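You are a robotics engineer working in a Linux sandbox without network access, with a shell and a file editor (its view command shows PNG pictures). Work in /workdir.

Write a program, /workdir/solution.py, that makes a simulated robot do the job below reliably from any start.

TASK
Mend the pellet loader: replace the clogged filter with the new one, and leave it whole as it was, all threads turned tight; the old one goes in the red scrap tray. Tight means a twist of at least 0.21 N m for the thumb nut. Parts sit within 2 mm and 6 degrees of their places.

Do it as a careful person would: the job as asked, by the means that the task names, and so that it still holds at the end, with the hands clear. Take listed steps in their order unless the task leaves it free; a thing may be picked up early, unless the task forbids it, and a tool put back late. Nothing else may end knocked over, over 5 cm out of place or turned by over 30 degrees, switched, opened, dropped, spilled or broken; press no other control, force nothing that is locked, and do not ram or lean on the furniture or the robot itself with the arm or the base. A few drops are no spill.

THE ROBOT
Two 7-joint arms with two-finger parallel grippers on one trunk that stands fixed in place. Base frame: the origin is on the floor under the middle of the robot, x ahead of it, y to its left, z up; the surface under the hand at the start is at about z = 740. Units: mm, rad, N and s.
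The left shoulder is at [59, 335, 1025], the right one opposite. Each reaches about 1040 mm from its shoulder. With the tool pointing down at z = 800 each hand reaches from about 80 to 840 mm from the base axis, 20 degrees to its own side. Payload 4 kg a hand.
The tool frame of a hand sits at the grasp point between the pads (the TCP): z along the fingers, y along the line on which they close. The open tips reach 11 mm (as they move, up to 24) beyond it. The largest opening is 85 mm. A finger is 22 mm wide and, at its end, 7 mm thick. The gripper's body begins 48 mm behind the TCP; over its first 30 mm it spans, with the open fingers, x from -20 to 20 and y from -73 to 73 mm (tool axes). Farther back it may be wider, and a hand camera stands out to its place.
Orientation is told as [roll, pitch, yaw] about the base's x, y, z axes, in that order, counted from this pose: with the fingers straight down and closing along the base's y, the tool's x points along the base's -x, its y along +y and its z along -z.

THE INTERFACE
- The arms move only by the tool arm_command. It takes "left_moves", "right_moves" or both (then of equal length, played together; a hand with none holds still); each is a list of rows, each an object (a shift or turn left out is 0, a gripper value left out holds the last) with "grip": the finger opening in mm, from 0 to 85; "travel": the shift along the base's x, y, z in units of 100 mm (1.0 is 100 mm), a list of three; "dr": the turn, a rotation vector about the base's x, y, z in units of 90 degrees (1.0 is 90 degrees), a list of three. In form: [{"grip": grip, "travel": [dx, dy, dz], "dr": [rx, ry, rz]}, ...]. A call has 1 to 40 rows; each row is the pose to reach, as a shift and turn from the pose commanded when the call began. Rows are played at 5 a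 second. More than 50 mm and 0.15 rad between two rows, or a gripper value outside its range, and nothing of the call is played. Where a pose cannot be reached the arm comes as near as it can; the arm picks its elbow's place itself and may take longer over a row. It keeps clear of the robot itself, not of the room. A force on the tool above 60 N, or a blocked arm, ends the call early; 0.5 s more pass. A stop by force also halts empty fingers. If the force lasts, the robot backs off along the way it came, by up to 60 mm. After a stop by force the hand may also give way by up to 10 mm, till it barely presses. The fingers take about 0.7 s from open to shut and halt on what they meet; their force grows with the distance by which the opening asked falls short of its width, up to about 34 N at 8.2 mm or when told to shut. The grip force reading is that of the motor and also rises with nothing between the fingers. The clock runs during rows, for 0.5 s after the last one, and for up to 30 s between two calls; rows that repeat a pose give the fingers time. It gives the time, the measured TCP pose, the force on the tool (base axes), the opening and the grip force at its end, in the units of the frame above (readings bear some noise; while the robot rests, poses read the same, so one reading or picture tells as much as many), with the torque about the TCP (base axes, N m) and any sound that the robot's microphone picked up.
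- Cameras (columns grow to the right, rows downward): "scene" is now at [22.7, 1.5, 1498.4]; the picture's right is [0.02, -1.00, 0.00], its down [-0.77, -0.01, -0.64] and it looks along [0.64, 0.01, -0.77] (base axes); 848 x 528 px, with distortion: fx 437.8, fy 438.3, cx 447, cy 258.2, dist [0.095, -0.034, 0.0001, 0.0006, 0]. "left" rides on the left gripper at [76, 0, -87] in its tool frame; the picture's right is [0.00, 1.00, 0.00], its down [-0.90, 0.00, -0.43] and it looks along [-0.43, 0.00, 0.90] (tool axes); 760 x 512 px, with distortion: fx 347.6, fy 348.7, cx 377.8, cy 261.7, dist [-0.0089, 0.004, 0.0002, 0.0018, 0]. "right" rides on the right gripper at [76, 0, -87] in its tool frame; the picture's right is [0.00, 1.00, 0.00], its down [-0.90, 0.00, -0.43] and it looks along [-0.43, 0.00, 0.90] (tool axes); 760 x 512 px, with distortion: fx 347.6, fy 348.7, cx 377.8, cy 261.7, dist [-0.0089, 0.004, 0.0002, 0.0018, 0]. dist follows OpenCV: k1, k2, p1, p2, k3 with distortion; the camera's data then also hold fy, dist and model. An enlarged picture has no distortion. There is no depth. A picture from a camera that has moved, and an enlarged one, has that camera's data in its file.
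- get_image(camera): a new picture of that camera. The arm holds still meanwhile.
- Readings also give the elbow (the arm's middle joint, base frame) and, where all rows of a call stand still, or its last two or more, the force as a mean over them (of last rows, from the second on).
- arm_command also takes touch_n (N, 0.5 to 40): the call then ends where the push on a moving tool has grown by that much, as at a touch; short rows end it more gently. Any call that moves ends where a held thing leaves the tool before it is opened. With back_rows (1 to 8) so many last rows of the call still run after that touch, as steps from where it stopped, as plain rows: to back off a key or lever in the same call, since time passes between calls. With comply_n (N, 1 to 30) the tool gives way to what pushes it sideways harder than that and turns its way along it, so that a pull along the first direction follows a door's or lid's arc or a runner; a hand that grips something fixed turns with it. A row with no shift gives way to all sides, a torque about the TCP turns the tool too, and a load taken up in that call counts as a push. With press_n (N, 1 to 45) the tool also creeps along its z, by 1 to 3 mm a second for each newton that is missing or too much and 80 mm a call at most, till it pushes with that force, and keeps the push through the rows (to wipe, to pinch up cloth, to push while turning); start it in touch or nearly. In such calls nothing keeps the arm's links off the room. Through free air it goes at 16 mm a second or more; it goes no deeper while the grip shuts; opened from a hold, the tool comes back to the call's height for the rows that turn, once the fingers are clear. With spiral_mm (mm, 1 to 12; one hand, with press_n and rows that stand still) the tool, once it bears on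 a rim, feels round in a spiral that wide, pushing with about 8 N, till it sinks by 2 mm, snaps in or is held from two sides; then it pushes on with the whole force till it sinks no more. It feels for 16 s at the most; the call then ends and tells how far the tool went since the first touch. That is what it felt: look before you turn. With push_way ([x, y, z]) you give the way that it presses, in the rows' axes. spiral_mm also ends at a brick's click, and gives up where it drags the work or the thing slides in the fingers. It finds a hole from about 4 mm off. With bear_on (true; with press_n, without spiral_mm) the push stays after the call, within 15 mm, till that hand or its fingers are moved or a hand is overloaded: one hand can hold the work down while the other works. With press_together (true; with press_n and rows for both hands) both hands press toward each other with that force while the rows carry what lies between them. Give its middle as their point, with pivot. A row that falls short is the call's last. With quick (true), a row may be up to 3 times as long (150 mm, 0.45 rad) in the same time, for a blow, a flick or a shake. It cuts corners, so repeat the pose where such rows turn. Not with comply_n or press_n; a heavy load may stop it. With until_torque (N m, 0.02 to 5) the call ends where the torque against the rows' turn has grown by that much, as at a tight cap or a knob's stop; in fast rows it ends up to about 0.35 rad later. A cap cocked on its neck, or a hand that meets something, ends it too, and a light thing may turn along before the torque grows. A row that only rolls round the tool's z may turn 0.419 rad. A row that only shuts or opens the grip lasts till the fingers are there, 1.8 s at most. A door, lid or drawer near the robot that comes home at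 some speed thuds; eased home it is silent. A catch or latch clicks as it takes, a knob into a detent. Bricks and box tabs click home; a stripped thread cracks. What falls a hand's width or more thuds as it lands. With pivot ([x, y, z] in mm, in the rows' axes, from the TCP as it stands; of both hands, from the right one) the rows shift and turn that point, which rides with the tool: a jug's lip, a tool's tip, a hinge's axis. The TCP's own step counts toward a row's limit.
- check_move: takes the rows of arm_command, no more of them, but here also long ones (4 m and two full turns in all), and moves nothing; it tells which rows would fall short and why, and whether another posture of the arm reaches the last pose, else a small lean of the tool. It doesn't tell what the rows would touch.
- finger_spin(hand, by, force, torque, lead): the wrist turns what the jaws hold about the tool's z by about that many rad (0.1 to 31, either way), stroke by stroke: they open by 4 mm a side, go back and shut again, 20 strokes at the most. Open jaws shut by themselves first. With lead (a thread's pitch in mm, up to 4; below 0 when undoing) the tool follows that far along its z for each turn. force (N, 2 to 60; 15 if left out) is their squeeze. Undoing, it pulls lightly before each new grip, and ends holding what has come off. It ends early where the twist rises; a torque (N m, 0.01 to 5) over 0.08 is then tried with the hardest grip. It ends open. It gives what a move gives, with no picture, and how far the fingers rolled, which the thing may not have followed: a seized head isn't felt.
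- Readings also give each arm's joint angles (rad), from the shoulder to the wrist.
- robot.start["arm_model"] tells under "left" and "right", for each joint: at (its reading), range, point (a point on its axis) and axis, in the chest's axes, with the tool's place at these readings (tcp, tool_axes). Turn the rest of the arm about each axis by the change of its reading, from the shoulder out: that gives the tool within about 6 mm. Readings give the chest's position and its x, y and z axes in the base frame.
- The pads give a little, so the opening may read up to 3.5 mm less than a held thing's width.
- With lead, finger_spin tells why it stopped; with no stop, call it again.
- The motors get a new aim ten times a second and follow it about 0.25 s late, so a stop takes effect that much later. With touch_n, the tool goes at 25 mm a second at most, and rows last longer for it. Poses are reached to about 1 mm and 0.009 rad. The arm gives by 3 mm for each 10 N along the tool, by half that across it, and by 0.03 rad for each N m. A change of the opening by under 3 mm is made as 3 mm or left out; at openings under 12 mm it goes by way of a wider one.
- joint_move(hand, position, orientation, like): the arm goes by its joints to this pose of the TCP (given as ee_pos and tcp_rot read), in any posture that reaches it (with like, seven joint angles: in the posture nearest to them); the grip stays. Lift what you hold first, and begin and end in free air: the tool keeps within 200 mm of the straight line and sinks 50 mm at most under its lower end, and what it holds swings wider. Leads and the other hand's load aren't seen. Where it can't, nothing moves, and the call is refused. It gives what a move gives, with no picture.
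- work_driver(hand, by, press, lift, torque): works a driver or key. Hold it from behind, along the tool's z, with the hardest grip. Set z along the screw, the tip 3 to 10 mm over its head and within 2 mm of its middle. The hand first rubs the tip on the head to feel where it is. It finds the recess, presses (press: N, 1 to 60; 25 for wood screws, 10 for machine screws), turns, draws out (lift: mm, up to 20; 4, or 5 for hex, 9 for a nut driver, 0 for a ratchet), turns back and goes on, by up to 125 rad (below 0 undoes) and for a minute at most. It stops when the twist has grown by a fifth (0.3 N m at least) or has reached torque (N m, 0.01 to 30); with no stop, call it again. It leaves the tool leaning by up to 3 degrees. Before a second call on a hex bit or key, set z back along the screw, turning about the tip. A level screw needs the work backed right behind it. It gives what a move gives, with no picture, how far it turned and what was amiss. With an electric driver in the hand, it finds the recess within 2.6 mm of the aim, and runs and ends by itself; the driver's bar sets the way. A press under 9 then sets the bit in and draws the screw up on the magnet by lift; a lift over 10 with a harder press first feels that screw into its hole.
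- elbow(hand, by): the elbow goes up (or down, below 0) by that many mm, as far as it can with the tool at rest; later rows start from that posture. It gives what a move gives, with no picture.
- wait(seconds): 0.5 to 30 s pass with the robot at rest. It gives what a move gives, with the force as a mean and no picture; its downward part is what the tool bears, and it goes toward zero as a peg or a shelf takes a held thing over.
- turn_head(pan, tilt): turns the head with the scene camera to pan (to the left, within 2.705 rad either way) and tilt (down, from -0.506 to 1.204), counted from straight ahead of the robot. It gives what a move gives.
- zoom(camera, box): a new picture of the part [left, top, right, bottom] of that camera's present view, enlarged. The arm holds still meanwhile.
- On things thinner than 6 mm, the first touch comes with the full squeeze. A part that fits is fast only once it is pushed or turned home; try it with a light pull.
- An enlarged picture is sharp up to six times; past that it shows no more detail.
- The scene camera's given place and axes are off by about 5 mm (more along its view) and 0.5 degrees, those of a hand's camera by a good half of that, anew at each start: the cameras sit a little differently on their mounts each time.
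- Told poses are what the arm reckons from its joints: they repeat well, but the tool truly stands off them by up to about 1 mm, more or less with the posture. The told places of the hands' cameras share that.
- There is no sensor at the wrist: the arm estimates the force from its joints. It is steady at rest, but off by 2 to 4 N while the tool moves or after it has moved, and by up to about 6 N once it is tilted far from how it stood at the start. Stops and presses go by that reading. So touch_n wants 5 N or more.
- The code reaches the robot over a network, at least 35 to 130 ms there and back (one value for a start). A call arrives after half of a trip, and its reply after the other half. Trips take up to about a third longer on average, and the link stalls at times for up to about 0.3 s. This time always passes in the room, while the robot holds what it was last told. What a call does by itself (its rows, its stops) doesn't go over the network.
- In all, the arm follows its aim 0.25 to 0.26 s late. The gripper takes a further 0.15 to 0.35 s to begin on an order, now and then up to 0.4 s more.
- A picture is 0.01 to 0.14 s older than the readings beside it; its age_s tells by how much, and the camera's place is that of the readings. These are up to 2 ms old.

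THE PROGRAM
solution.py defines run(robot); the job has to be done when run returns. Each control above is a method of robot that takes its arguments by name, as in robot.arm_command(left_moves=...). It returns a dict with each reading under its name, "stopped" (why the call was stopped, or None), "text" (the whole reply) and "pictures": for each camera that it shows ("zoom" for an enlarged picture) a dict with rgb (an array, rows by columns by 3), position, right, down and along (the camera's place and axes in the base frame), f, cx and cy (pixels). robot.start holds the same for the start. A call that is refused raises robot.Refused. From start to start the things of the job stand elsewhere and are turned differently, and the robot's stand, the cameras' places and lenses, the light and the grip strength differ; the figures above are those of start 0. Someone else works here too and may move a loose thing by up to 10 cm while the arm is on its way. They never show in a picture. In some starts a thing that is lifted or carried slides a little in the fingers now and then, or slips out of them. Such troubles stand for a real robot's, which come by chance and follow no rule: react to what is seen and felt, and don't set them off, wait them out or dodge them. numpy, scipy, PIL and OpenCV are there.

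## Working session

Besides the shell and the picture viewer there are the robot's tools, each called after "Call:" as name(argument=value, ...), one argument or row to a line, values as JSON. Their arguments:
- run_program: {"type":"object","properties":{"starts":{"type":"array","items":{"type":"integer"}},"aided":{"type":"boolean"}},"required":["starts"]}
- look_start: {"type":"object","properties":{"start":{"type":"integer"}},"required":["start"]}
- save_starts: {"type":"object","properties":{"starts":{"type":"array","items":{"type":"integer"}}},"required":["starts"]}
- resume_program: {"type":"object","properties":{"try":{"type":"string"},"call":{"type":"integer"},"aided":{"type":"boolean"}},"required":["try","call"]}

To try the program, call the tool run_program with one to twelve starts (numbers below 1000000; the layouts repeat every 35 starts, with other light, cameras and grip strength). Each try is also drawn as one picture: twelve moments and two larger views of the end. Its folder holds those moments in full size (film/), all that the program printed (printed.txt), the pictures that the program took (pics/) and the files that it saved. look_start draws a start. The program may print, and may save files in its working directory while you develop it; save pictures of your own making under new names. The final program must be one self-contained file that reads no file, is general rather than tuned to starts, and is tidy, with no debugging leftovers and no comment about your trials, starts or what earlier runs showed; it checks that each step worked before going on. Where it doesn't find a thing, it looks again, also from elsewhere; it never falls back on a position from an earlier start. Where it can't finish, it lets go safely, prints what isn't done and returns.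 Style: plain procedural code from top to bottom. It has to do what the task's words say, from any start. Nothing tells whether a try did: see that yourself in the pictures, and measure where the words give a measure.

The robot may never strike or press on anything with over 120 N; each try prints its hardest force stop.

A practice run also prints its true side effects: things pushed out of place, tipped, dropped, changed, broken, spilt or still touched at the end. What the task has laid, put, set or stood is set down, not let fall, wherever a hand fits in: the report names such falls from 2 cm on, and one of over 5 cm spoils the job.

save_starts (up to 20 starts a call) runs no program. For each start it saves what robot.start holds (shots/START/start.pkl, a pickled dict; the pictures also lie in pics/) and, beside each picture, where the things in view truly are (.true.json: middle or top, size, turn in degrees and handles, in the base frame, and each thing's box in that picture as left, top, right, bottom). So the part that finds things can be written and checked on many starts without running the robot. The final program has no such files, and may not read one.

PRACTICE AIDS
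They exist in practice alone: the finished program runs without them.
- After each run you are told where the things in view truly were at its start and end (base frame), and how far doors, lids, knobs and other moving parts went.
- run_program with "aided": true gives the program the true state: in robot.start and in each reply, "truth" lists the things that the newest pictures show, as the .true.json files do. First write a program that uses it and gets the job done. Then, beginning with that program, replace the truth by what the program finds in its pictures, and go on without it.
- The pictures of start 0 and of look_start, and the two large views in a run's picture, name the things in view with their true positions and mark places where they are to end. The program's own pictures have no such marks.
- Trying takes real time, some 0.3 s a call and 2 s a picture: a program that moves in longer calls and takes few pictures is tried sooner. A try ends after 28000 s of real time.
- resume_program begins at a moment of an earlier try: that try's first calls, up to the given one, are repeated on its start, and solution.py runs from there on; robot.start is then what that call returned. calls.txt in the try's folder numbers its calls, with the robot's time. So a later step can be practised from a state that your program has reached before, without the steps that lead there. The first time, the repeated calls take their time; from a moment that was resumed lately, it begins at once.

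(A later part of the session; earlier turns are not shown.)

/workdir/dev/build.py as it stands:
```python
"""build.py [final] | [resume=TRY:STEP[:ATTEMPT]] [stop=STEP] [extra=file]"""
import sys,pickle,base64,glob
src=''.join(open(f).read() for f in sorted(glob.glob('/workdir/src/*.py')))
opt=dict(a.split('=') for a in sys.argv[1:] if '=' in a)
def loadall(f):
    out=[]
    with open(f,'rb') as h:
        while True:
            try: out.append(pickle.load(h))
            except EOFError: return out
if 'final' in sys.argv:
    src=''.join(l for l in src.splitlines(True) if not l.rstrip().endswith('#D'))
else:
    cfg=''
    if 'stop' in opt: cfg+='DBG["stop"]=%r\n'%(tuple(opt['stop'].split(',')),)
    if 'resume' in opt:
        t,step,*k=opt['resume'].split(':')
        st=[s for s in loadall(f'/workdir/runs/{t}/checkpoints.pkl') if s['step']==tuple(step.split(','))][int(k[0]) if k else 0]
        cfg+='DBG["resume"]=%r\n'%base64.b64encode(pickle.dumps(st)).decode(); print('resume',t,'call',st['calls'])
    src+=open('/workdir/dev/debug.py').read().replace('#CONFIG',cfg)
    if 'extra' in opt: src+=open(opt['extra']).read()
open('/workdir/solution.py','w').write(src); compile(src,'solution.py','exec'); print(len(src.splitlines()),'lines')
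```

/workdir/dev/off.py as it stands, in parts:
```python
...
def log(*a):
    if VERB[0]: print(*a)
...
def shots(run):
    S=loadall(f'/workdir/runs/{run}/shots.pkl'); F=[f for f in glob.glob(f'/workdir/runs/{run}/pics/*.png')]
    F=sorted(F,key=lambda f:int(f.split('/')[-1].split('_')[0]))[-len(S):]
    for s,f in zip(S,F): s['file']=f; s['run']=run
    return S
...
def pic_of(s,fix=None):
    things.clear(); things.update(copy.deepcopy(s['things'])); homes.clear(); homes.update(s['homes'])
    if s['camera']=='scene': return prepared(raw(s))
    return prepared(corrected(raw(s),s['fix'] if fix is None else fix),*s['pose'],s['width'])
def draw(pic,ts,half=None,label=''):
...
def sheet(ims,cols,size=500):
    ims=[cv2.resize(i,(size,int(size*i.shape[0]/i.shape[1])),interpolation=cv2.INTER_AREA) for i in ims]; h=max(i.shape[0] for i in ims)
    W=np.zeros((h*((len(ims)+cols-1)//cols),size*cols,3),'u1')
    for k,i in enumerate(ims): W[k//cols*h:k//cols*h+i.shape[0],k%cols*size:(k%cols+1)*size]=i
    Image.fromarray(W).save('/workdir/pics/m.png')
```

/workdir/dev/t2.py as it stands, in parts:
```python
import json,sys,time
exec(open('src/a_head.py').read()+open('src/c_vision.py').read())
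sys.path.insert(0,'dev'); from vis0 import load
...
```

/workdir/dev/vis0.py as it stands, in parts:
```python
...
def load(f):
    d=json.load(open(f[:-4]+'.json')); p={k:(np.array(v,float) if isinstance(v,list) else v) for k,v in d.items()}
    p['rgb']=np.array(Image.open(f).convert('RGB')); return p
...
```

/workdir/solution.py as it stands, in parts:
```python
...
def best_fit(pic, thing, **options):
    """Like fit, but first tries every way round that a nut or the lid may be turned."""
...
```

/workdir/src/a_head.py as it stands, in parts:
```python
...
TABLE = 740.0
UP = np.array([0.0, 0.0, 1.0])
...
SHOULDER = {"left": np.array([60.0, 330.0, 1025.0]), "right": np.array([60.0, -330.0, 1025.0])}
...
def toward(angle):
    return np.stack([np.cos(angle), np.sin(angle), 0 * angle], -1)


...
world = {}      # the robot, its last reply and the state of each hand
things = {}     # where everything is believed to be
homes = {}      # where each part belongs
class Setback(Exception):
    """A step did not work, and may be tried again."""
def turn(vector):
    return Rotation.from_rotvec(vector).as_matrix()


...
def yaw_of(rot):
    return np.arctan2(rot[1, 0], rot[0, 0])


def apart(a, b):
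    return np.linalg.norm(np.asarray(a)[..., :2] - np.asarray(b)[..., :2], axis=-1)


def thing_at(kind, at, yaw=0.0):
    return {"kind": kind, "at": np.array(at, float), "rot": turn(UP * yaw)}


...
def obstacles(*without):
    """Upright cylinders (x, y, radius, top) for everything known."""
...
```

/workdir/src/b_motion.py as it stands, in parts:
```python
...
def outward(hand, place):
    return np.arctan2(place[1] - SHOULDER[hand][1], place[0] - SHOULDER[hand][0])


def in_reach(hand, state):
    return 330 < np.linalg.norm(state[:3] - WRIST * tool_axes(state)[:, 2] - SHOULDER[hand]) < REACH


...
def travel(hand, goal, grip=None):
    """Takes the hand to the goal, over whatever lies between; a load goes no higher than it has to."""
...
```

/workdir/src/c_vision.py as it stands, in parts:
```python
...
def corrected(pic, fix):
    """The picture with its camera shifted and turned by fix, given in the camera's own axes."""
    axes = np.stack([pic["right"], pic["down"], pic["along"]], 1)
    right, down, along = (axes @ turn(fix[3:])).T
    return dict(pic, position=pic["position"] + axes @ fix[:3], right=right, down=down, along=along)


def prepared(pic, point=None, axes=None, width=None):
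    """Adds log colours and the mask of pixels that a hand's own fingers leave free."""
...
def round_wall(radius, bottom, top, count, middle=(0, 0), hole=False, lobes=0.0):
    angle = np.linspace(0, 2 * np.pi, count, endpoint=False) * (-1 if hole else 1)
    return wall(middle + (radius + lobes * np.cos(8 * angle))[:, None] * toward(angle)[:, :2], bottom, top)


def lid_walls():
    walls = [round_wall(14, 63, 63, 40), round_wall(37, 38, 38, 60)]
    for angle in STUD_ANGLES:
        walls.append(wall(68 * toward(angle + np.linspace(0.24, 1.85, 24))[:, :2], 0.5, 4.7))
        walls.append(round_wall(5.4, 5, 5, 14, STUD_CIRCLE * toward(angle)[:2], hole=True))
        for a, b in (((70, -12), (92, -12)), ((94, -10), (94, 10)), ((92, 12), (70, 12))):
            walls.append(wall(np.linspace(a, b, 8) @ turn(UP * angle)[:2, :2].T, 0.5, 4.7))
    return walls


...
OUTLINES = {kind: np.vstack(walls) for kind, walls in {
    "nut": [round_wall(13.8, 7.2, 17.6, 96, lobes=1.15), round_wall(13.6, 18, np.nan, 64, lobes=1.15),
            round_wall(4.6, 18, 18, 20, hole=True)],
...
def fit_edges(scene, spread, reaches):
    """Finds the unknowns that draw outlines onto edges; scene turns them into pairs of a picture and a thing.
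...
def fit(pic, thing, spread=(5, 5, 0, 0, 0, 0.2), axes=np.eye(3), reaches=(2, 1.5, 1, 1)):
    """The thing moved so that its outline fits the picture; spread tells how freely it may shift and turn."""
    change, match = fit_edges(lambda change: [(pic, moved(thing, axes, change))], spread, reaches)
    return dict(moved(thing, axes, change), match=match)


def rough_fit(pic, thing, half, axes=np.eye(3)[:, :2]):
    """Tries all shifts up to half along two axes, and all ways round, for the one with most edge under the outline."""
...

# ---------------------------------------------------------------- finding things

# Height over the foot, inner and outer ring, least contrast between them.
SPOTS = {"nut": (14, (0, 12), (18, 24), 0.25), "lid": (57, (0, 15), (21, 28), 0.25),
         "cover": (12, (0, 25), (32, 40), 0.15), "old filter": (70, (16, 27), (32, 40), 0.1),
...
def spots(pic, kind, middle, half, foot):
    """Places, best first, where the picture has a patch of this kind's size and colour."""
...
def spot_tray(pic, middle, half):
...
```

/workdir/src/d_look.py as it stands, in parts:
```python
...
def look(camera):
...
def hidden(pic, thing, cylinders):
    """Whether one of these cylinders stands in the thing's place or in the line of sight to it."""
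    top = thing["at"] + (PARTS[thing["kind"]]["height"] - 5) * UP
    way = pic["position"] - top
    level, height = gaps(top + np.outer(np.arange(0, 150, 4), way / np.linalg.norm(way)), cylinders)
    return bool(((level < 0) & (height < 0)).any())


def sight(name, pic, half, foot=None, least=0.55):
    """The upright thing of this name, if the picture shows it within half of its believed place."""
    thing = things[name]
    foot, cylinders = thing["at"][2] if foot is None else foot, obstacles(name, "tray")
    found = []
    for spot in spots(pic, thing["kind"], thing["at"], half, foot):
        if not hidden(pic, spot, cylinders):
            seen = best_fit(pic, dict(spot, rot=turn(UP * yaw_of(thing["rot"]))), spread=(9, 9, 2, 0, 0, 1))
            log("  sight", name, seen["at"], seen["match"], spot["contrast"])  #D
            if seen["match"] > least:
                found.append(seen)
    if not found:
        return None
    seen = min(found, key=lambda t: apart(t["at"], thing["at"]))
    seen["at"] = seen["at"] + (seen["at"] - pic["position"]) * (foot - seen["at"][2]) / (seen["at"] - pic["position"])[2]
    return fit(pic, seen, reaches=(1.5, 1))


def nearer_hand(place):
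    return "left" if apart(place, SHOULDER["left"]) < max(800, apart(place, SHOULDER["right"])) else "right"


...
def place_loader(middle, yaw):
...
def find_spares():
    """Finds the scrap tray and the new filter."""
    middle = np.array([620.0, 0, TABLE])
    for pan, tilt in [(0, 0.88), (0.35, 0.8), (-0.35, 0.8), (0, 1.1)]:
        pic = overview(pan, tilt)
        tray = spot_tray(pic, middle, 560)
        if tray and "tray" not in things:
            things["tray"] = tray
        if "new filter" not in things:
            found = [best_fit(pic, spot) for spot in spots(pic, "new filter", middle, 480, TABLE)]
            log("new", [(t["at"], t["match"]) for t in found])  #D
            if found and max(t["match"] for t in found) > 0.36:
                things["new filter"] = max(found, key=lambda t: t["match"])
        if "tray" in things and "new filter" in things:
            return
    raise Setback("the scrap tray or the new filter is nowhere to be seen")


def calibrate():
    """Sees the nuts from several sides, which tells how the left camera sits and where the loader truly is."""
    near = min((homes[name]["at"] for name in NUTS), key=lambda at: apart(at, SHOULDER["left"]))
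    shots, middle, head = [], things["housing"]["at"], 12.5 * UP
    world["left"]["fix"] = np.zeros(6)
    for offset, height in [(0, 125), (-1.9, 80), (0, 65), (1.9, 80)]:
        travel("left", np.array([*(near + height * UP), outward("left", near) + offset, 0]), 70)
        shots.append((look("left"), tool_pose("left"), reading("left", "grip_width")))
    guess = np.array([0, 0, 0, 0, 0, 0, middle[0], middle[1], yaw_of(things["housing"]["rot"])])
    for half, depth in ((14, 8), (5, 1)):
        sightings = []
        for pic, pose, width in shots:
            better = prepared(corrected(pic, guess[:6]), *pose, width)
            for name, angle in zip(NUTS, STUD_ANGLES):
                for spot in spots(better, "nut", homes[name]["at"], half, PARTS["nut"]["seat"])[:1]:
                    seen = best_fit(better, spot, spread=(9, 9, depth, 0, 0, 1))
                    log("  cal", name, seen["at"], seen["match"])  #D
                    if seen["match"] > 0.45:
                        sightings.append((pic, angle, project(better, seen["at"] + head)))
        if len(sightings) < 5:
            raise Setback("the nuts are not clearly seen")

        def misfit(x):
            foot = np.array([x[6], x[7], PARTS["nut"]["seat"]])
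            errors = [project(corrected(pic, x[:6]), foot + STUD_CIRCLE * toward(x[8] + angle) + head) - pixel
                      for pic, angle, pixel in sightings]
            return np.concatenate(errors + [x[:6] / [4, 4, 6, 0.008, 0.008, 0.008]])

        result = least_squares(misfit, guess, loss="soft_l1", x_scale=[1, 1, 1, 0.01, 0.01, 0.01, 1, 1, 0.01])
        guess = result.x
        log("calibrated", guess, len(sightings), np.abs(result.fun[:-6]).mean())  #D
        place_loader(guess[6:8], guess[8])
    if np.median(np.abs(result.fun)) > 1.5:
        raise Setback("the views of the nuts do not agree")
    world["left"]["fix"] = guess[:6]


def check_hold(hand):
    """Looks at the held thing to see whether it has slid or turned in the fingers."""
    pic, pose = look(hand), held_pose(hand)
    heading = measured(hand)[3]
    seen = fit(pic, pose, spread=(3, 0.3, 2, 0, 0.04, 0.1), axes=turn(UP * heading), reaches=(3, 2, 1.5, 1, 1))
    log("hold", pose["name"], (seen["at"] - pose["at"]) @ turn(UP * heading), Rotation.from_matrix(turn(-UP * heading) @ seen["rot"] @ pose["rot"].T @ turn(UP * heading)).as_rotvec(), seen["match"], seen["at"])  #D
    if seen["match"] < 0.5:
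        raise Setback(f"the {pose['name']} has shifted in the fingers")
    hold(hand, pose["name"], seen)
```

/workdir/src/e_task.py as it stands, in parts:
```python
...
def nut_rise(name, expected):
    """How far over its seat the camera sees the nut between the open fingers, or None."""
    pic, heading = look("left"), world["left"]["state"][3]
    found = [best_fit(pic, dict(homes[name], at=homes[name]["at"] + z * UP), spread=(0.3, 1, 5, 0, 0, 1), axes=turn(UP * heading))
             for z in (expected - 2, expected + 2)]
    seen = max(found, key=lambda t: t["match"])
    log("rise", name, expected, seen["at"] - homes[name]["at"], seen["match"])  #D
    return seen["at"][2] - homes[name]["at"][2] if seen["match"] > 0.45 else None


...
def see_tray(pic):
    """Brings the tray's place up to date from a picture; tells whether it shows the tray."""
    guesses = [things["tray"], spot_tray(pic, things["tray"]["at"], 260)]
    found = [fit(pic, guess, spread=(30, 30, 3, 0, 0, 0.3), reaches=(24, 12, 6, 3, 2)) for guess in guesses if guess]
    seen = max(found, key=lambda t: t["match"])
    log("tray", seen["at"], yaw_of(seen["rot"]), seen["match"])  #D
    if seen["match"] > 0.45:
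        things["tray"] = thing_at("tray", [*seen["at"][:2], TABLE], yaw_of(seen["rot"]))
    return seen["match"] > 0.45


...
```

View /workdir/start0/pics/000_scene.png

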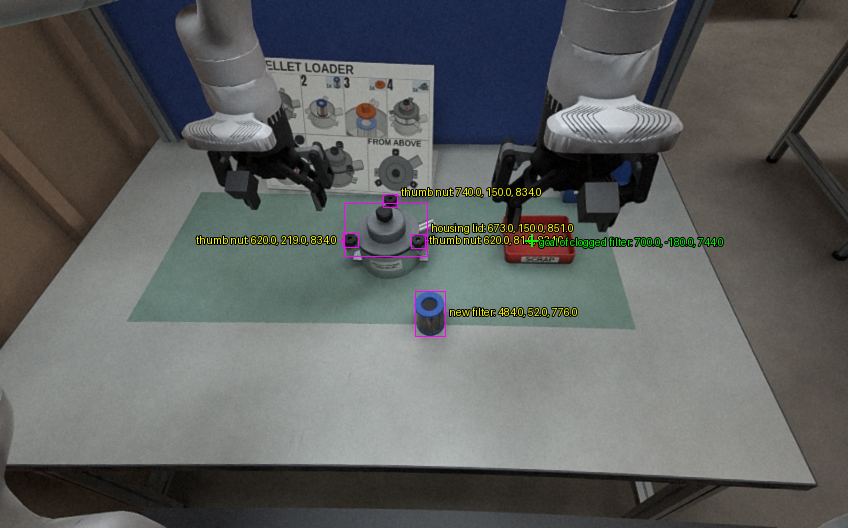

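```bash
cd /workdir && python3 - <<'E'
import re
p='src/c_vision.py'; s=open(p).read()
s=s.replace('walls = [round_wall(14, 63, 63, 40), round_wall(37, 38, 38, 60)]','walls = [round_wall(14.1, 63, 63, 40), round_wall(37.1, 36.1, 36.1, 60)]')
s=s.replace('[:, :2], 0.5, 4.7))','[:, :2], 0.3, 4.5))').replace('.T, 0.5, 4.7))','.T, 0.3, 4.5))')
s=s.replace('''[round_wall(13.8, 7.2, 17.6, 96, lobes=1.15), round_wall(13.6, 18, np.nan, 64, lobes=1.15),''','''[round_wall(13.8, 7.3, 17.8, 96, lobes=1.02), round_wall(13.5, 18, np.nan, 64, lobes=1.02),''')
s=s.replace('''

# ---------------------------------------------------------------- finding things
''','''

def locate(pic, thing, half, depths=(0,)):
    """The upright thing as the picture shows it within half of the guess, at about one of these heights over it."""
    found = [fit(pic, rough_fit(pic, dict(thing, at=thing["at"] + z * UP), half), (5, 5, 3, 0, 0, 0.2)) for z in depths]
    return max(found, key=lambda t: t["match"])


# ---------------------------------------------------------------- finding things
''')
open(p,'w').write(s)

p='src/d_look.py'; s=open(p).read()
a=s.index('def sight('); b=s.index('def nearer_hand')
s=s[:a]+'''def sight(name, pic, half, foot=None, least=0.42):
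    """The upright thing of this name, if the picture shows it within half of its believed place."""
    thing = things[name]
    foot, cylinders = thing["at"][2] if foot is None else foot, obstacles(name, "tray")
    found = []
    for spot in spots(pic, thing["kind"], thing["at"], half, foot):
        if not hidden(pic, spot, cylinders):
            seen = locate(pic, dict(spot, rot=turn(UP * yaw_of(thing["rot"]))), 10)
            log("  sight", name, seen["at"], seen["match"], spot["contrast"])  #D
            if seen["match"] > least:
                ray = seen["at"] - pic["position"]
                found.append(dict(seen, at=seen["at"] + ray * (foot - seen["at"][2]) / ray[2]))
    return min(found, key=lambda t: apart(t["at"], thing["at"]), default=None)


'''+s[b:]
s=s.replace('found = [best_fit(pic, spot) for spot in spots(pic, "new filter", middle, 480, TABLE)]','found = [locate(pic, spot, 10) for spot in spots(pic, "new filter", middle, 480, TABLE)]')
a=s.index('def calibrate('); b=s.index('def check_hold')
s=s[:a]+'''def calibrate():
    """Sees the lid from several sides, which tells how the left camera sits and where the loader truly is."""
    guess, pics = homes["lid"], []
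    world["left"]["fix"] = np.zeros(6)
    out = outward("left", guess["at"])
    for askew, height in [(0, 135), (-1.5, 100), (0, 85), (1.5, 100)]:
        state = np.array([*(guess["at"] + height * UP - 30 * toward(out + askew)), out + askew, 0])
        while not in_reach("left", state) and apart(state, SHOULDER["left"]) > 400:
            state[:3] -= 5 * toward(out)
        travel("left", state, 85)
        pics.append(look("left"))
    lids = [locate(pic, guess, 14, (-8, -4, 0, 4, 8)) for pic in pics]
    log("  lids", [(t["at"], yaw_of(t["rot"]), t["match"]) for t in lids])  #D
    rows = [np.column_stack([pic["right"], pic["down"], pic["along"], -np.eye(3)[:, :2]]) for pic in pics]
    rough = np.linalg.lstsq(np.vstack(rows), np.hstack([guess["at"] - lid["at"] for lid in lids]), rcond=None)[0]
    rough = np.r_[rough[:3], 0, 0, 0, guess["at"][:2] + rough[3:], np.median([yaw_of(lid["rot"]) for lid in lids])]

    def scene(change):
        x = rough + change
        return [(corrected(pic, x[:6]), thing_at("lid", [x[6], x[7], guess["at"][2]], x[8])) for pic in pics]

    change, match = fit_edges(scene, (2, 2, 2, 0.006, 0.006, 0.006, 2, 2, 0.02), (2, 1.5, 1, 1, 1))
    found = rough + change
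    log("calibrated", rough, found, match)  #D
    if match < 0.28 or np.abs(found[:3]).max() > 15:
        raise Setback("the views of the lid do not agree")
    world["left"]["fix"] = found[:6]
    place_loader(found[6:8], found[8])


'''+s[b:]
open(p,'w').write(s)

p='src/e_task.py'; s=open(p).read()
s=s.replace('''    found = [best_fit(pic, dict(homes[name], at=homes[name]["at"] + z * UP), spread=(0.3, 1, 5, 0, 0, 1), axes=turn(UP * heading))
             for z in (expected - 2, expected + 2)]
    seen = max(found, key=lambda t: t["match"])
''','''    axes = turn(UP * heading)
    guess = rough_fit(pic, dict(homes[name], at=homes[name]["at"] + expected * UP), 5, axes[:, 1:] * [0.4, 1])
    seen = fit(pic, guess, (0.3, 1, 3, 0, 0, 0.2), axes)
''')
s=s.replace('''    found = [fit(pic, guess, spread=(30, 30, 3, 0, 0, 0.3), reaches=(24, 12, 6, 3, 2)) for guess in guesses if guess]
''','''    found = [fit(pic, rough_fit(pic, guess, 25), (9, 9, 4, 0, 0, 0.1), reaches=(6, 4, 3, 2)) for guess in guesses if guess]
''')
open(p,'w').write(s)
E
cat > dev/t1.py <<'E'
exec(open('/workdir/dev/off.py').read())
import json
for s in range(35):
    d=pickle.load(open(f'shots/{s}/start.pkl','rb')); T={}
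    for c in ['scene','left','right']:
        for t in json.load(open(f'shots/{s}/pics/000_{c}.true.json'))['things']: T[t['name']]=np.array(t.get('centre',t.get('top')))
    t0=time.time(); pic=prepared(d['pictures']['scene']); m=np.array([620.,0,0])
    tr=spot_tray(pic,m,520)
    if tr: tf=fit(pic, rough_fit(pic, tr, 25), (9, 9, 4, 0, 0, 0.1), reaches=(6, 4, 3, 2))
    F=[(locate(pic,x,10),x['contrast']) for x in spots(pic,'new filter',m,480,TABLE)]
    print(s,'tray',None if tr is None else ((tr['at']-T['red scrap tray'])[:2].round(),(tf['at']-T['red scrap tray'])[:2].round(),round(tf['match'],2)),'|',[(str((f['at']-T['new filter'])[:2].round()),'%.2f %.2f'%(f['match'],k)) for f,k in F[:3]])
print(time.time()-t0)
E
python3 dev/t1.py 2>&1 | sed 's/array//g; s/np.float64//g'
```

```text
0 tray (([ -6., -10.]), ([ -5., -12.]), (0.39)) | [('[-4. -8.]', '0.69 0.65'), ('[ 381. -453.]', '0.15 0.46')]
1 tray None | [('[-3. -2.]', '0.76 0.67')]
2 tray (([12.,  4.]), ([13., 11.]), (0.29)) | [('[9. 6.]', '0.70 0.68')]
3 tray (([12.,  1.]), ([12.,  1.]), (0.31)) | [('[8. 4.]', '0.68 0.60')]
4 tray (([-4.,  3.]), ([-8.,  1.]), (0.3)) | [('[-7.  6.]', '0.73 0.60')]
5 tray (([-6., -6.]), ([-9., -7.]), (0.48)) | [('[-11.  -4.]', '0.77 0.71')]
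6 tray None | []
7 tray (([5., 4.]), ([5., 1.]), (0.44)) | [('[2. 5.]', '0.80 0.65')]
8 tray (([ 9., -3.]), ([12., -4.]), (0.48)) | [('[ 5. -0.]', '0.82 0.66')]
9 tray (([9., 5.]), ([9., 6.]), (0.59)) | [('[6. 6.]', '0.67 0.63'), ('[ 376. -479.]', '0.20 0.38')]
10 tray (([-4., -9.]), ([ -3., -10.]), (0.38)) | [('[-5. -7.]', '0.59 0.52')]
11 tray (([ 1., -6.]), ([-3., -8.]), (0.45)) | [('[-1. -4.]', '0.79 0.63')]
12 tray (([  5., -14.]), ([  5., -13.]), (0.26)) | [('[ 0. -7.]', '0.71 0.69')]
13 tray (([-8., -9.]), ([-8., -3.]), (0.34)) | [('[-9. -6.]', '0.74 0.54'), ('[ 154. -292.]', '0.18 0.40')]
14 tray (([ 6., -2.]), ([ 6., -4.]), (0.45)) | [('[ 4. -1.]', '0.80 0.58')]
15 tray (([ 4., -1.]), ([ 5., -3.]), (0.36)) | [('[ 2. -1.]', '0.72 0.61')]
16 tray (([ 3., 10.]), ([0., 5.]), (0.46)) | [('[-2. 10.]', '0.80 0.69')]
17 tray (([11., -1.]), ([16., -2.]), (0.45)) | [('[ 5. -1.]', '0.60 0.67')]
18 tray (([17.,  2.]), ([18.,  2.]), (0.36)) | [('[14.  5.]', '0.79 0.64')]
19 tray (([-3., -1.]), ([-2., -1.]), (0.34)) | [('[-5. -0.]', '0.66 0.59')]
20 tray (([-14.,   0.]), ([-12.,  -2.]), (0.41)) | [('[-14.  -0.]', '0.71 0.65')]
21 tray (([-6.,  6.]), ([-6., 12.]), (0.38)) | [('[-6.  6.]', '0.68 0.56'), ('[ 394. -360.]', '0.16 0.39')]
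22 tray (([ 1., -1.]), ([ 4., -5.]), (0.48)) | [('[ 1. -1.]', '0.74 0.63')]
23 tray (([-5., -4.]), ([-5.,  2.]), (0.43)) | [('[-8. -3.]', '0.75 0.60')]
24 tray (([ 4., 10.]), ([6., 8.]), (0.35)) | [('[4. 9.]', '0.70 0.60')]
25 tray (([15., -2.]), ([14., -5.]), (0.4)) | [('[ 7. -0.]', '0.50 0.39')]
26 tray (([9., 5.]), ([ 7., 11.]), (0.45)) | [('[5. 5.]', '0.65 0.66')]
27 tray (([ 2., -5.]), ([ 3., -6.]), (0.32)) | [('[-1. -2.]', '0.70 0.62')]
28 tray (([2., 2.]), ([4., 2.]), (0.35)) | [('[2. 4.]', '0.63 0.45')]
29 tray (([ 6., -0.]), ([ 6., -6.]), (0.47)) | [('[ 2. -2.]', '0.74 0.68')]
30 tray (([ -6., -12.]), ([ -5., -12.]), (0.31)) | [('[-11. -13.]', '0.57 0.65'), ('[  34. -454.]', '0.21 0.46')]
31 tray (([14., -1.]), ([12., -4.]), (0.31)) | [('[10. -1.]', '0.76 0.68')]
32 tray (([-0., 12.]), ([ 4., 11.]), (0.44)) | [('[-6. 12.]', '0.67 0.72')]
33 tray (([19.,  4.]), ([19.,  7.]), (0.51)) | [('[10. 12.]', '0.71 0.54')]
34 tray (([4., 5.]), ([-3.,  6.]), (0.39)) | [('[2. 4.]', '0.73 0.62')]
0.1070559024810791
```

```bash
cd /workdir && python3 dev/build.py "stop=install,new filter"
```

```text
1255 lines
```

Call:
run_program(
  starts=[0,22,28,7],
  aided=true,
)

```text
start 0: the program ran to its end; ended at 85 s after 58 calls; force stops 0; side effects: none; picture: runs/017_start0/film.png
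truly, at the start (base frame, mm): new filter middle [484.0, 52.0, 776.0], turned 12.0 degrees; housing lid middle [673.0, 150.0, 851.0], turned -90.0 degrees; thumb nut middle [740.0, 150.0, 834.0], turned -90.0 degrees; thumb nut middle [620.0, 219.0, 834.0], turned -90.0 degrees; thumb nut middle [620.0, 81.0, 834.0], turned -90.0 degrees; red scrap tray top [700.0, -180.0, 744.0], turned -90.0 degrees
truly, at the end (base frame, mm): new filter middle [484.0, 52.0, 776.0], turned 12.0 degrees; housing lid middle [673.0, 150.0, 851.0], turned -90.0 degrees; thumb nut middle [740.0, 150.0, 834.0], turned -90.0 degrees; thumb nut middle [620.0, 219.0, 834.0], turned -90.0 degrees; thumb nut middle [620.0, 81.0, 834.0], turned -90.0 degrees; red scrap tray top [700.0, -180.0, 744.0], turned -90.0 degrees
remove nut 1: the nut 1 is not on its stud
remove nut 1: the nut 1 is not on its stud
remove nut 1: the nut 1 is not on its stud
remove nut 1: the nut 1 is not on its stud
remove nut 1: the nut 1 is not on its stud
remove nut 1: the nut 1 is not on its stud
Not done (giving up): remove nut 1, remove nut 2, remove nut 3, remove lid, remove cover, scrap old filter

start 22: the program ran to its end; ended at 316 s after 175 calls; force stops 0; side effects: none; picture: runs/017_start22/film.png
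truly, at the start (base frame, mm): new filter middle [817.0, 80.0, 776.0], turned -29.0 degrees; housing lid middle [673.0, 150.0, 851.0], turned -90.0 degrees; thumb nut middle [740.0, 150.0, 834.0], turned -90.0 degrees; thumb nut middle [620.0, 219.0, 834.0], turned -90.0 degrees; thumb nut middle [620.0, 81.0, 834.0], turned -90.0 degrees; red scrap tray top [552.0, -113.0, 744.0], turned -20.0 degrees; scrap tray middle [552.0, -113.0, 757.0], turned -20.0 degrees
truly, at the end (base frame, mm): new filter middle [817.0, 80.0, 776.0], turned -29.0 degrees; filter cover middle [570.0, 319.0, 755.0], turned -90.0 degrees; housing lid middle [452.0, 239.0, 771.0], turned -90.0 degrees; thumb nut middle [739.0, 289.0, 749.0], turned -83.0 degrees; thumb nut middle [657.0, 310.0, 749.0], turned -50.0 degrees; thumb nut middle [516.0, 81.0, 749.0], turned -5.0 degrees; clogged filter middle [555.0, -113.0, 780.0], turned -97.0 degrees; red scrap tray top [552.0, -113.0, 744.0], turned -20.0 degrees
The new filter is in, the loader is closed and tight, and the clogged filter is in the tray.

start 28: the program ran to its end; ended at 737 s after 452 calls; force stops 0; side effects: none; picture: runs/017_start28/film.png
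truly, at the start (base frame, mm): new filter middle [565.0, 51.0, 776.0], turned 130.0 degrees; housing lid middle [723.0, 100.0, 851.0], turned -90.0 degrees; thumb nut middle [790.0, 100.0, 834.0], turned -90.0 degrees; thumb nut middle [670.0, 169.0, 834.0], turned -90.0 degrees; thumb nut middle [670.0, 31.0, 834.0], turned -90.0 degrees; red scrap tray top [750.0, -230.0, 744.0], turned -90.0 degrees
truly, at the end (base frame, mm): new filter middle [565.0, 51.0, 776.0], turned 130.0 degrees; filter cover middle [500.0, 160.0, 755.0], turned -90.0 degrees; housing lid middle [623.0, 371.0, 771.0], turned -90.0 degrees; thumb nut middle [729.0, 260.0, 749.0], turned -78.0 degrees; thumb nut middle [582.0, 211.0, 749.0], turned -40.0 degrees; thumb nut middle [612.0, -50.0, 749.0], turned 15.0 degrees; clogged filter middle [710.0, 100.0, 790.0], turned -90.0 degrees; red scrap tray top [750.0, -230.0, 744.0], turned -90.0 degrees
scrap old filter: the old filter could not be gripped
scrap old filter: the old filter could not be gripped
scrap old filter: the old filter could not be gripped
scrap old filter: the old filter could not be gripped
scrap old filter: the old filter could not be gripped
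scrap old filter: the old filter could not be gripped
Not done (giving up): scrap old filter

start 7: the program ran to its end; ended at 1145 s after 551 calls; force stops 0; side effects: none; picture: runs/017_start7/film.png
truly, at the start (base frame, mm): new filter middle [576.0, -176.0, 776.0], turned -130.0 degrees; housing lid middle [673.0, 0.0, 851.0], turned -90.0 degrees; thumb nut middle [740.0, 0.0, 834.0], turned -90.0 degrees; thumb nut middle [620.0, 70.0, 834.0], turned -90.0 degrees; thumb nut middle [620.0, -69.0, 834.0], turned -90.0 degrees; red scrap tray top [700.0, -330.0, 744.0], turned -90.0 degrees
truly, at the end (base frame, mm): new filter middle [576.0, -176.0, 776.0], turned -130.0 degrees; filter cover middle [490.0, 20.0, 755.0], turned -90.0 degrees; housing lid middle [603.0, 260.0, 771.0], turned -90.0 degrees; thumb nut middle [709.0, 150.0, 749.0], turned -49.0 degrees; thumb nut middle [529.0, 112.0, 749.0], turned -96.0 degrees; thumb nut middle [520.0, -68.0, 749.0], turned -149.0 degrees; clogged filter middle [660.0, 0.0, 790.0], turned -90.0 degrees; red scrap tray top [700.0, -330.0, 744.0], turned -90.0 degrees; scrap tray middle [700.0, -330.0, 757.0], turned -90.0 degrees
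scrap old filter: the old filter could not be gripped
scrap old filter: the old filter could not be gripped
scrap old filter: the old filter could not be gripped
scrap old filter: the old filter could not be gripped
scrap old filter: the old filter could not be gripped
scrap old filter: the old filter could not be gripped
Not done (giving up): scrap old filter
```

```bash
cd /workdir; grep -v truth runs/017_start22/log.txt | cut -c1-260; echo; grep -v truth runs/017_start0/log.txt | cut -c1-260 | head -20
```

```text
   0.0 #0 STEP unfold ('left',) 0
   8.1 #1 STEP unfold ('right',) 0
  15.0 #2 STEP find_spares () 0
  15.0 #4 new [(array([818.39,  78.4 , 739.55]), np.float64(0.7471264367816092))]
  15.0 #4 STEP find_loader () 0
  15.0 #6 loader [650.  147.5   0. ] -0.035 0.705
  20.6 #8 loader [657.5 157.5   0. ] -0.035 0.729
  20.6 #8 STEP calibrate () 0
  33.5 #16   lids [(array([658.35, 155.09, 818.44]), np.float64(-0.007678496834137929), np.float64(0.594306049822064)), (array([664.  , 150.56, 818.88]), np.float64(-0.0037419776786470375), np.float64(0.6)), (array([658.17, 155.07, 818.65]), np.float64(-0.0082
  33.5 #16 calibrated [  5.13  -1.22  -2.06   0.     0.     0.   658.67 149.59  -0.01] [  4.8   -1.69  -2.13  -0.     0.     0.   658.68 149.59  -0.01] 0.543
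  33.5 #16 STEP remove ('nut 1',) 0
  40.4 #18   sight nut 1 [739.17 149.71 826.73] 0.688 0.485
  40.4 #18 seen nut 1 [738.56 149.77 825.  ] 0.383 0.688
  48.8 #23 loose [-0.06 -0.06 -0.11]
  66.3 #30 rise nut 1 5.500 [0.39 0.31 5.73] 0.662
  73.2 #34 stroke 6.070 0.487 [ 4.5  0.3 -6.9] 30.0
  81.5 #39 stroke 6.408 0.704 [ 2.7  0.4 -5. ] 29.1
  89.8 #44 stroke 6.746 0.594 [ 7.3 -0.4 -6.3] 29.1
  98.2 #49 stroke 7.085 0.182 [ 4.4  0.2 -3.6] 30.0
 106.7 #54 stroke 7.423 0.495 [ 5.8  0.5 -6.5] 30.0
 115.6 #59 stroke 7.500 5.407 [-0.9  0.6  0.3] 29.7
 121.6 #62 set down [739.07 289.02 740.14]
 124.7 #66   sight nut 1 [738.43 288.97 741.59] 0.701 1.238
 124.7 #66 STEP remove ('nut 2',) 0
 128.6 #69   sight nut 2 [618.95 219.   825.35] 0.771 1.083
 128.6 #69 seen nut 2 [618.88 219.15 825.  ] 0.389 0.771
 136.0 #74 loose [ 0.12  0.08 -0.15]
 154.1 #81 rise nut 2 5.500 [-0.14 -0.4   6.03] 0.721
 163.3 #85 stroke 6.988 1.099 [ 1.8  0.3 -8.7] 29.7
 176.3 #90 stroke 7.500 5.399 [-2.1  0.6  0.5] 29.1
 183.3 #93 set down [658.74 309.2  740.22]
 186.3 #97   sight nut 2 [656.45 309.79 741.06] 0.731 1.318
 186.3 #97 STEP remove ('nut 3',) 0
 190.4 #100   sight nut 3 [618.8   80.76 825.55] 0.806 0.979
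 190.4 #100 seen nut 3 [618.66  80.54 825.  ] 0.386 0.806
 199.0 #105 loose [ 0.23 -0.1  -0.07]
 216.1 #112 rise nut 3 5.500 [-0.14  0.25  6.93] 0.759
 227.7 #116 stroke 7.500 1.100 [ 2.3  1.8 -7.3] 29.1
 241.7 #121 stroke 7.500 5.200 [-0.7 -0.6 -1. ] 29.7
 249.8 #125 set down [518.4   78.77 740.02]
 252.9 #129   sight nut 3 [515.44  80.21 740.69] 0.733 1.309
 252.9 #129 STEP remove ('lid',) 0
 256.5 #132   sight lid [658.51 149.98 819.91] 0.639 0.928
 256.5 #132 seen lid [658.54 149.96 820.  ] -0.004 0.639
 258.5 #134 between lid [0.04 0.04 0.32] 0.604
 260.3 #135 lid home [-0.14  0.37  0.  ] -0.004 -0.007
 266.9 #138 set down [439.   239.33 739.9 ]
 270.2 #142   sight lid [437.52 238.62 739.66] 0.577 1.320
 270.2 #142 STEP remove ('cover',) 0
 273.9 #145   sight cover [659.33 149.18 820.34] 0.744 0.655
 273.9 #145 seen cover [658.34 149.56 818.  ] -0.006 0.744
 275.7 #147 between cover [0.83 0.12 1.01] 0.885
 283.3 #151 set down [568.97 319.06 739.8 ]
 286.5 #155   sight cover [568.86 318.74 739.95] 0.756 0.805
 286.5 #155 STEP scrap ('old filter',) 0
 295.2 #159   sight old filter [655.98 149.84 755.91] 0.438 0.200
 295.2 #159 seen old filter [655.62 149.65 754.  ] 0.007 0.438
 296.9 #161 between old filter [-2.02  0.08  1.96] 0.492
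 304.9 #165 tray [ 548.98 -111.19  742.15] 2.787 0.789
 307.0 #166 set down [ 555.12 -113.67  743.72]
 310.1 #170   sight old filter [ 551.42 -112.34  744.22] 0.438 0.595
 310.1 #170 STEP empty_hands () 0
 312.0 #172 STEP use ('left',) 0
 316.0 #174 STEP use ('right',) 0
 316.0 #175 END

   0.0 #0 STEP unfold ('left',) 0
   7.9 #1 STEP unfold ('right',) 0
  14.9 #2 STEP find_spares () 0
  14.9 #4 new [(array([479.07,  43.7 , 736.66]), np.float64(0.6896551724137931))]
  14.9 #4 STEP find_loader () 0
  14.9 #6 loader [642.5 137.5   0. ] -0.035 0.751
  20.6 #8 loader [657.5 147.5   0. ] -0.035 0.707
  20.6 #8 STEP calibrate () 0
  33.3 #16   lids [(array([655.66, 148.82, 813.42]), np.float64(-0.006922898773971134), np.float64(0.5804195804195804)), (array([658.74, 153.89, 813.7 ]), np.float64(-0.00017632500714816538), np.float64(0.5664335664335665)), (array([655.37, 149.04, 813.67]), n
  33.3 #16 calibrated [ -1.83  -0.79  -7.44   0.     0.     0.   659.68 149.56  -0.01] [ -1.24  -1.57  -7.53  -0.    -0.    -0.   659.68 149.6   -0.01] 0.534
  33.3 #16 STEP remove ('nut 1',) 0
  40.0 #18   sight nut 1 [746.3  166.58 824.62] 0.310 0.478
  40.0 #18 STEP remove ('nut 1',) 1
  44.9 #23   sight nut 1 [721.82  78.71 740.58] 0.290 0.729
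  44.9 #23   sight nut 1 [905.43 154.25 738.85] 0.218 0.715
  44.9 #23   sight nut 1 [ 750.77 -111.61  739.92] 0.205 0.607
  44.9 #23   sight nut 1 [886.02 107.03 739.23] 0.257 0.596
  44.9 #23   sight nut 1 [916.37 288.45 740.17] 0.308 0.595
  44.9 #23   sight nut 1 [892.62 203.91 739.21] 0.252 0.592
  44.9 #23   sight nut 1 [743.21 173.97 740.31] 0.298 0.400
```

View /workdir/runs/017_start22/film.png

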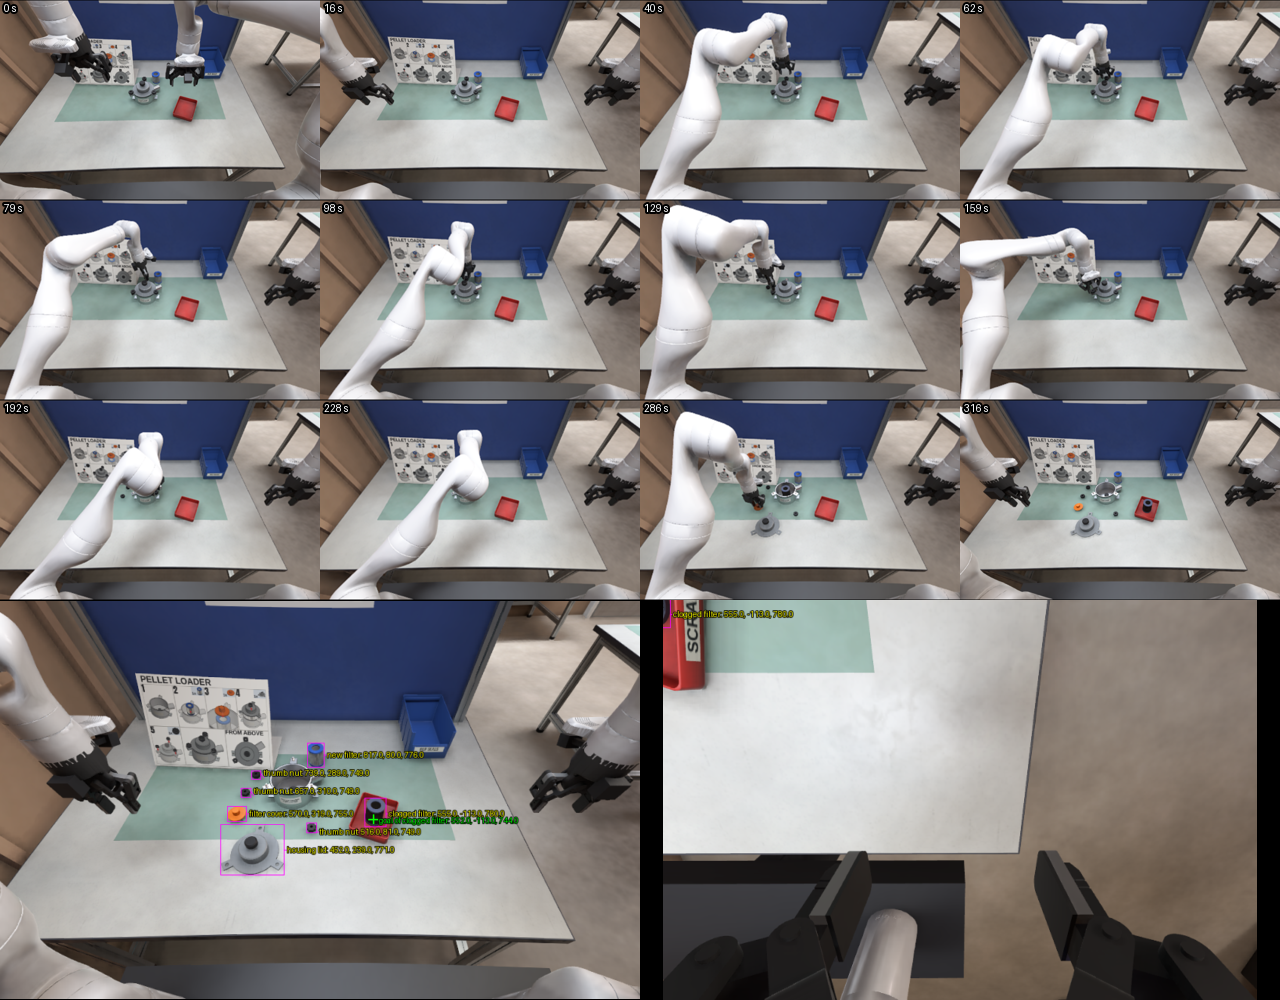

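```bash
cd /workdir; for s in 28 7; do grep -v truth runs/017_start$s/log.txt | cut -c1-200 | grep -v "  lids\|  sight nut" | head -64 | tail -54; echo; done
```

```text
  40.5 #18 seen nut 1 [791.5  100.83 825.  ] 0.386 0.574
  49.1 #23 loose [ 0.4  -0.4   0.17]
  66.5 #30 rise nut 1 5.500 [0.16 0.1  5.53] 0.696
  73.8 #34 stroke 5.873 0.649 [-2.1 -1.1 -6.5] 29.9
  83.0 #39 stroke 6.211 0.543 [ 0.6 -1.9 -9.1] 29.5
  92.5 #44 stroke 6.549 0.266 [-2.6 -0.3 -6. ] 29.2
 102.5 #49 stroke 6.887 0.394 [-2.8  0.6 -9.2] 29.5
 113.0 #54 stroke 7.225 0.749 [-1.3 -0.4 -7.1] 29.9
 123.6 #59 stroke 7.500 0.583 [-0.2 -1.  -8. ] 29.2
 132.9 #64 stroke 7.500 5.818 [-0.4 -0.4  0. ] 29.2
 139.3 #67 set down [731.97 260.54 740.3 ]
 142.3 #71 STEP remove ('nut 2',) 0
 146.2 #74 seen nut 2 [671.64 169.86 825.  ] -0.390 0.752
 153.3 #79 loose [-0.2  -0.16  0.11]
 171.8 #86 rise nut 2 5.500 [-0.19 -0.06  5.93] 0.679
 181.3 #90 stroke 6.882 1.000 [-1.2 -1.3 -9.2] 29.9
 196.2 #95 stroke 7.500 5.100 [ 0.2 -1.3 -0.6] 29.9
 204.0 #98 set down [580.82 210.18 740.02]
 207.0 #102 STEP remove ('nut 3',) 0
 211.3 #105 seen nut 3 [671.61  32.01 825.  ] 0.390 0.690
 220.5 #110 loose [-0.09 -0.08  0.05]
 238.4 #117 rise nut 3 5.500 [-0.14 -0.09  6.49] 0.603
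 250.9 #121 stroke 7.444 1.200 [-1.3 -4.5 -9.2] 28.8
 265.9 #126 stroke 7.500 4.300 [ 1.8  0.7 -1.3] 29.5
 274.4 #130 set down [611.23 -49.66 739.82]
 277.7 #134 STEP remove ('lid',) 0
 281.3 #137   sight lid [711.45 100.94 819.8 ] 0.642 1.040
 281.3 #137 seen lid [711.51 100.92 820.  ] -0.001 0.642
 283.2 #139 between lid [-0.06 -0.16 -0.  ] 0.581
 285.0 #140 lid home [-0.01  0.21  0.  ] -0.001 -0.004
 292.1 #143 set down [611.74 370.68 739.8 ]
 295.0 #147   sight lid [611.47 371.82 739.03] 0.629 1.121
 295.0 #147 STEP remove ('cover',) 0
 298.9 #150   sight cover [711.71 100.26 820.69] 0.656 0.626
 298.9 #150 seen cover [710.78 100.59 818.  ] 0.014 0.656
 300.7 #152 between cover [0.83 0.16 0.92] 0.783
 309.3 #156 set down [500.74 160.18 739.9 ]
 313.1 #160   sight cover [501.5  160.95 739.02] 0.800 0.669
 313.1 #160 STEP scrap ('old filter',) 0
 321.8 #164   sight old filter [708.48  96.78 754.07] 0.446 0.207
 321.8 #164 seen old filter [708.47  96.77 754.  ] -0.020 0.446
 323.6 #166 between old filter [-0.04 -0.02 -0.66] 0.123
 326.2 #169   sight old filter [708.59  96.66 754.1 ] 0.469 0.206
 326.2 #169 seen old filter [708.57  96.65 754.  ] 0.022 0.469
 328.0 #171 between old filter [-0.26 -0.03  0.28] 0.115
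 332.2 #174   sight old filter [708.83  96.42 753.87] 0.454 0.205
 332.2 #174 seen old filter [708.84  96.44 754.  ] -0.029 0.454
 333.9 #176 between old filter [-0.43 -0.22  0.41] 0.115
 336.8 #179   sight old filter [708.51  96.44 753.65] 0.446 0.207
 336.8 #179 seen old filter [708.56  96.49 754.  ] 0.003 0.446
 338.5 #181 between old filter [ 0.11 -0.56  0.35] 0.092
 342.7 #184   sight old filter [708.63  96.56 753.8 ] 0.431 0.207
 342.7 #184 seen old filter [708.66  96.58 754.  ] -0.037 0.431
 344.4 #186 between old filter [-0.01 -0.42 -0.43] 0.100

  39.7 #18 seen nut 1 [738.99   1.06 825.  ] 0.397 0.592
  48.4 #23 loose [ 0.14 -0.06 -0.01]
  65.8 #30 rise nut 1 5.500 [0.25 0.34 6.07] 0.754
  73.9 #34 stroke 6.410 0.960 [ 4.5 -3.  -4.9] 28.8
  83.0 #39 stroke 6.748 0.788 [ 4.4 -3.5 -6.5] 29.5
  92.2 #44 stroke 7.086 0.411 [ 5.7 -2.3 -6.2] 30.0
 102.0 #49 stroke 7.425 0.577 [ 1.1 -2.3 -6.4] 29.5
 110.6 #54 stroke 7.500 0.771 [ 3.5 -3.8 -6.2] 29.3
 119.4 #59 stroke 7.500 1.000 [ 4.1 -2.1 -4.1] 29.3
 128.2 #64 stroke 7.500 4.689 [-1.5  0.1  0. ] 30.0
 133.7 #67 set down [709.63 150.64 740.24]
 136.9 #71 STEP remove ('nut 2',) 0
 140.6 #74 seen nut 2 [619.39  69.94 825.  ] -0.393 0.752
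 147.8 #79 loose [ 0.19  0.2  -0.09]
 165.7 #86 rise nut 2 5.500 [ 0.26 -0.02  6.34] 0.779
 175.4 #90 stroke 7.297 1.499 [ 2.7 -4.2 -7.8] 28.8
 188.9 #95 stroke 7.500 4.899 [-0.6  0.1 -3.8] 29.3
 196.1 #98 set down [529.52 111.08 740.72]
 199.1 #102 STEP remove ('nut 3',) 0
 203.8 #105 seen nut 3 [619.34 -68.57 825.  ] -0.388 0.662
 211.7 #110 loose [ 0.18  0.18 -0.06]
 230.5 #117 rise nut 3 5.500 [-0.35  0.04  6.83] 0.723
 240.7 #121 stroke 7.500 4.699 [-0.9 -1.  -1.5] 29.3
 248.0 #124 set down [519.43 -68.87 740.92]
 250.9 #128 STEP remove ('lid',) 0
 254.5 #131   sight lid [659.18   1.14 820.23] 0.680 1.148
 254.5 #131 seen lid [659.12   1.18 820.  ] 0.002 0.680
 256.4 #133 between lid [0.25 0.2  0.4 ] 0.706
 257.9 #134 lid home [-0.23  0.34  0.  ] 0.002 0.001
 264.7 #137 set down [590.71 260.92 740.01]
 267.9 #141   sight lid [589.46 260.96 739.56] 0.601 1.212
 267.9 #141 STEP remove ('cover',) 0
 271.7 #144   sight cover [660.01   0.2  820.81] 0.656 0.614
 271.7 #144 seen cover [658.89   0.87 818.  ] 0.002 0.656
 273.4 #146 between cover [0.6  0.31 1.4 ] 0.831
 281.1 #150 set down [489.29  21.05 740.1 ]
 284.0 #154   sight cover [489.36  21.35 739.5 ] 0.700 0.730
 284.0 #154 STEP scrap ('old filter',) 0
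 292.7 #158   sight old filter [655.15  -1.73 756.26] 0.315 0.157
 301.4 #162   sight old filter [465.15   2.21 740.08] 0.026 0.182
 301.4 #162   sight old filter [660.44   0.64 746.29] 0.538 0.166
 301.4 #162   sight old filter [ 578.72 -135.25  740.15] 0.108 0.147
 301.4 #162   sight old filter [ 686.92 -171.79  739.9 ] 0.038 0.125
 301.4 #162   sight old filter [539.82 -23.3  739.95] 0.037 0.120
 301.4 #162   sight old filter [ 610.57 -196.97  740.91] 0.062 0.116
 301.4 #162   sight old filter [ 582.8  -217.51  740.18] 0.038 0.105
 310.3 #166   sight old filter [642.22  -0.9  740.58] 0.138 0.147
 310.3 #166   sight old filter [585.38  55.49 739.85] 0.087 0.236
 310.3 #166   sight old filter [642.22  -0.9  740.58] 0.138 0.147
 310.3 #166   sight old filter [604.19   9.32 741.11] 0.100 0.139
 310.3 #166   sight old filter [574.53 -24.63 739.48] 0.048 0.109
 319.1 #170   sight old filter [468.11  -4.69 740.11] 0.030 0.188
 319.1 #170   sight old filter [660.42   0.47 745.73] 0.508 0.165
 319.1 #170   sight old filter [ 579.46 -134.98  739.66] 0.085 0.151
```

```bash
cd /workdir && cat > dev/t5.py <<'E'
exec(open('/workdir/dev/off.py').read())
ims=[]
for r,n in(('22',4),('28',2),('7',2)):
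    for s in [s for s in shots('017_start'+r) if s['camera']=='right'][:n]:
        p=pic_of(s); ims.append(draw(p,[things['old filter'],things['tray']],None,f"{r} {s['n']}"))
s=shots('017_start0')[7]; p=pic_of(s); ims.append(draw(p,[things['nut 1']],None,'0'))
sheet(ims,3,640)
E
python3 dev/t5.py
```

```text
(no output)
```

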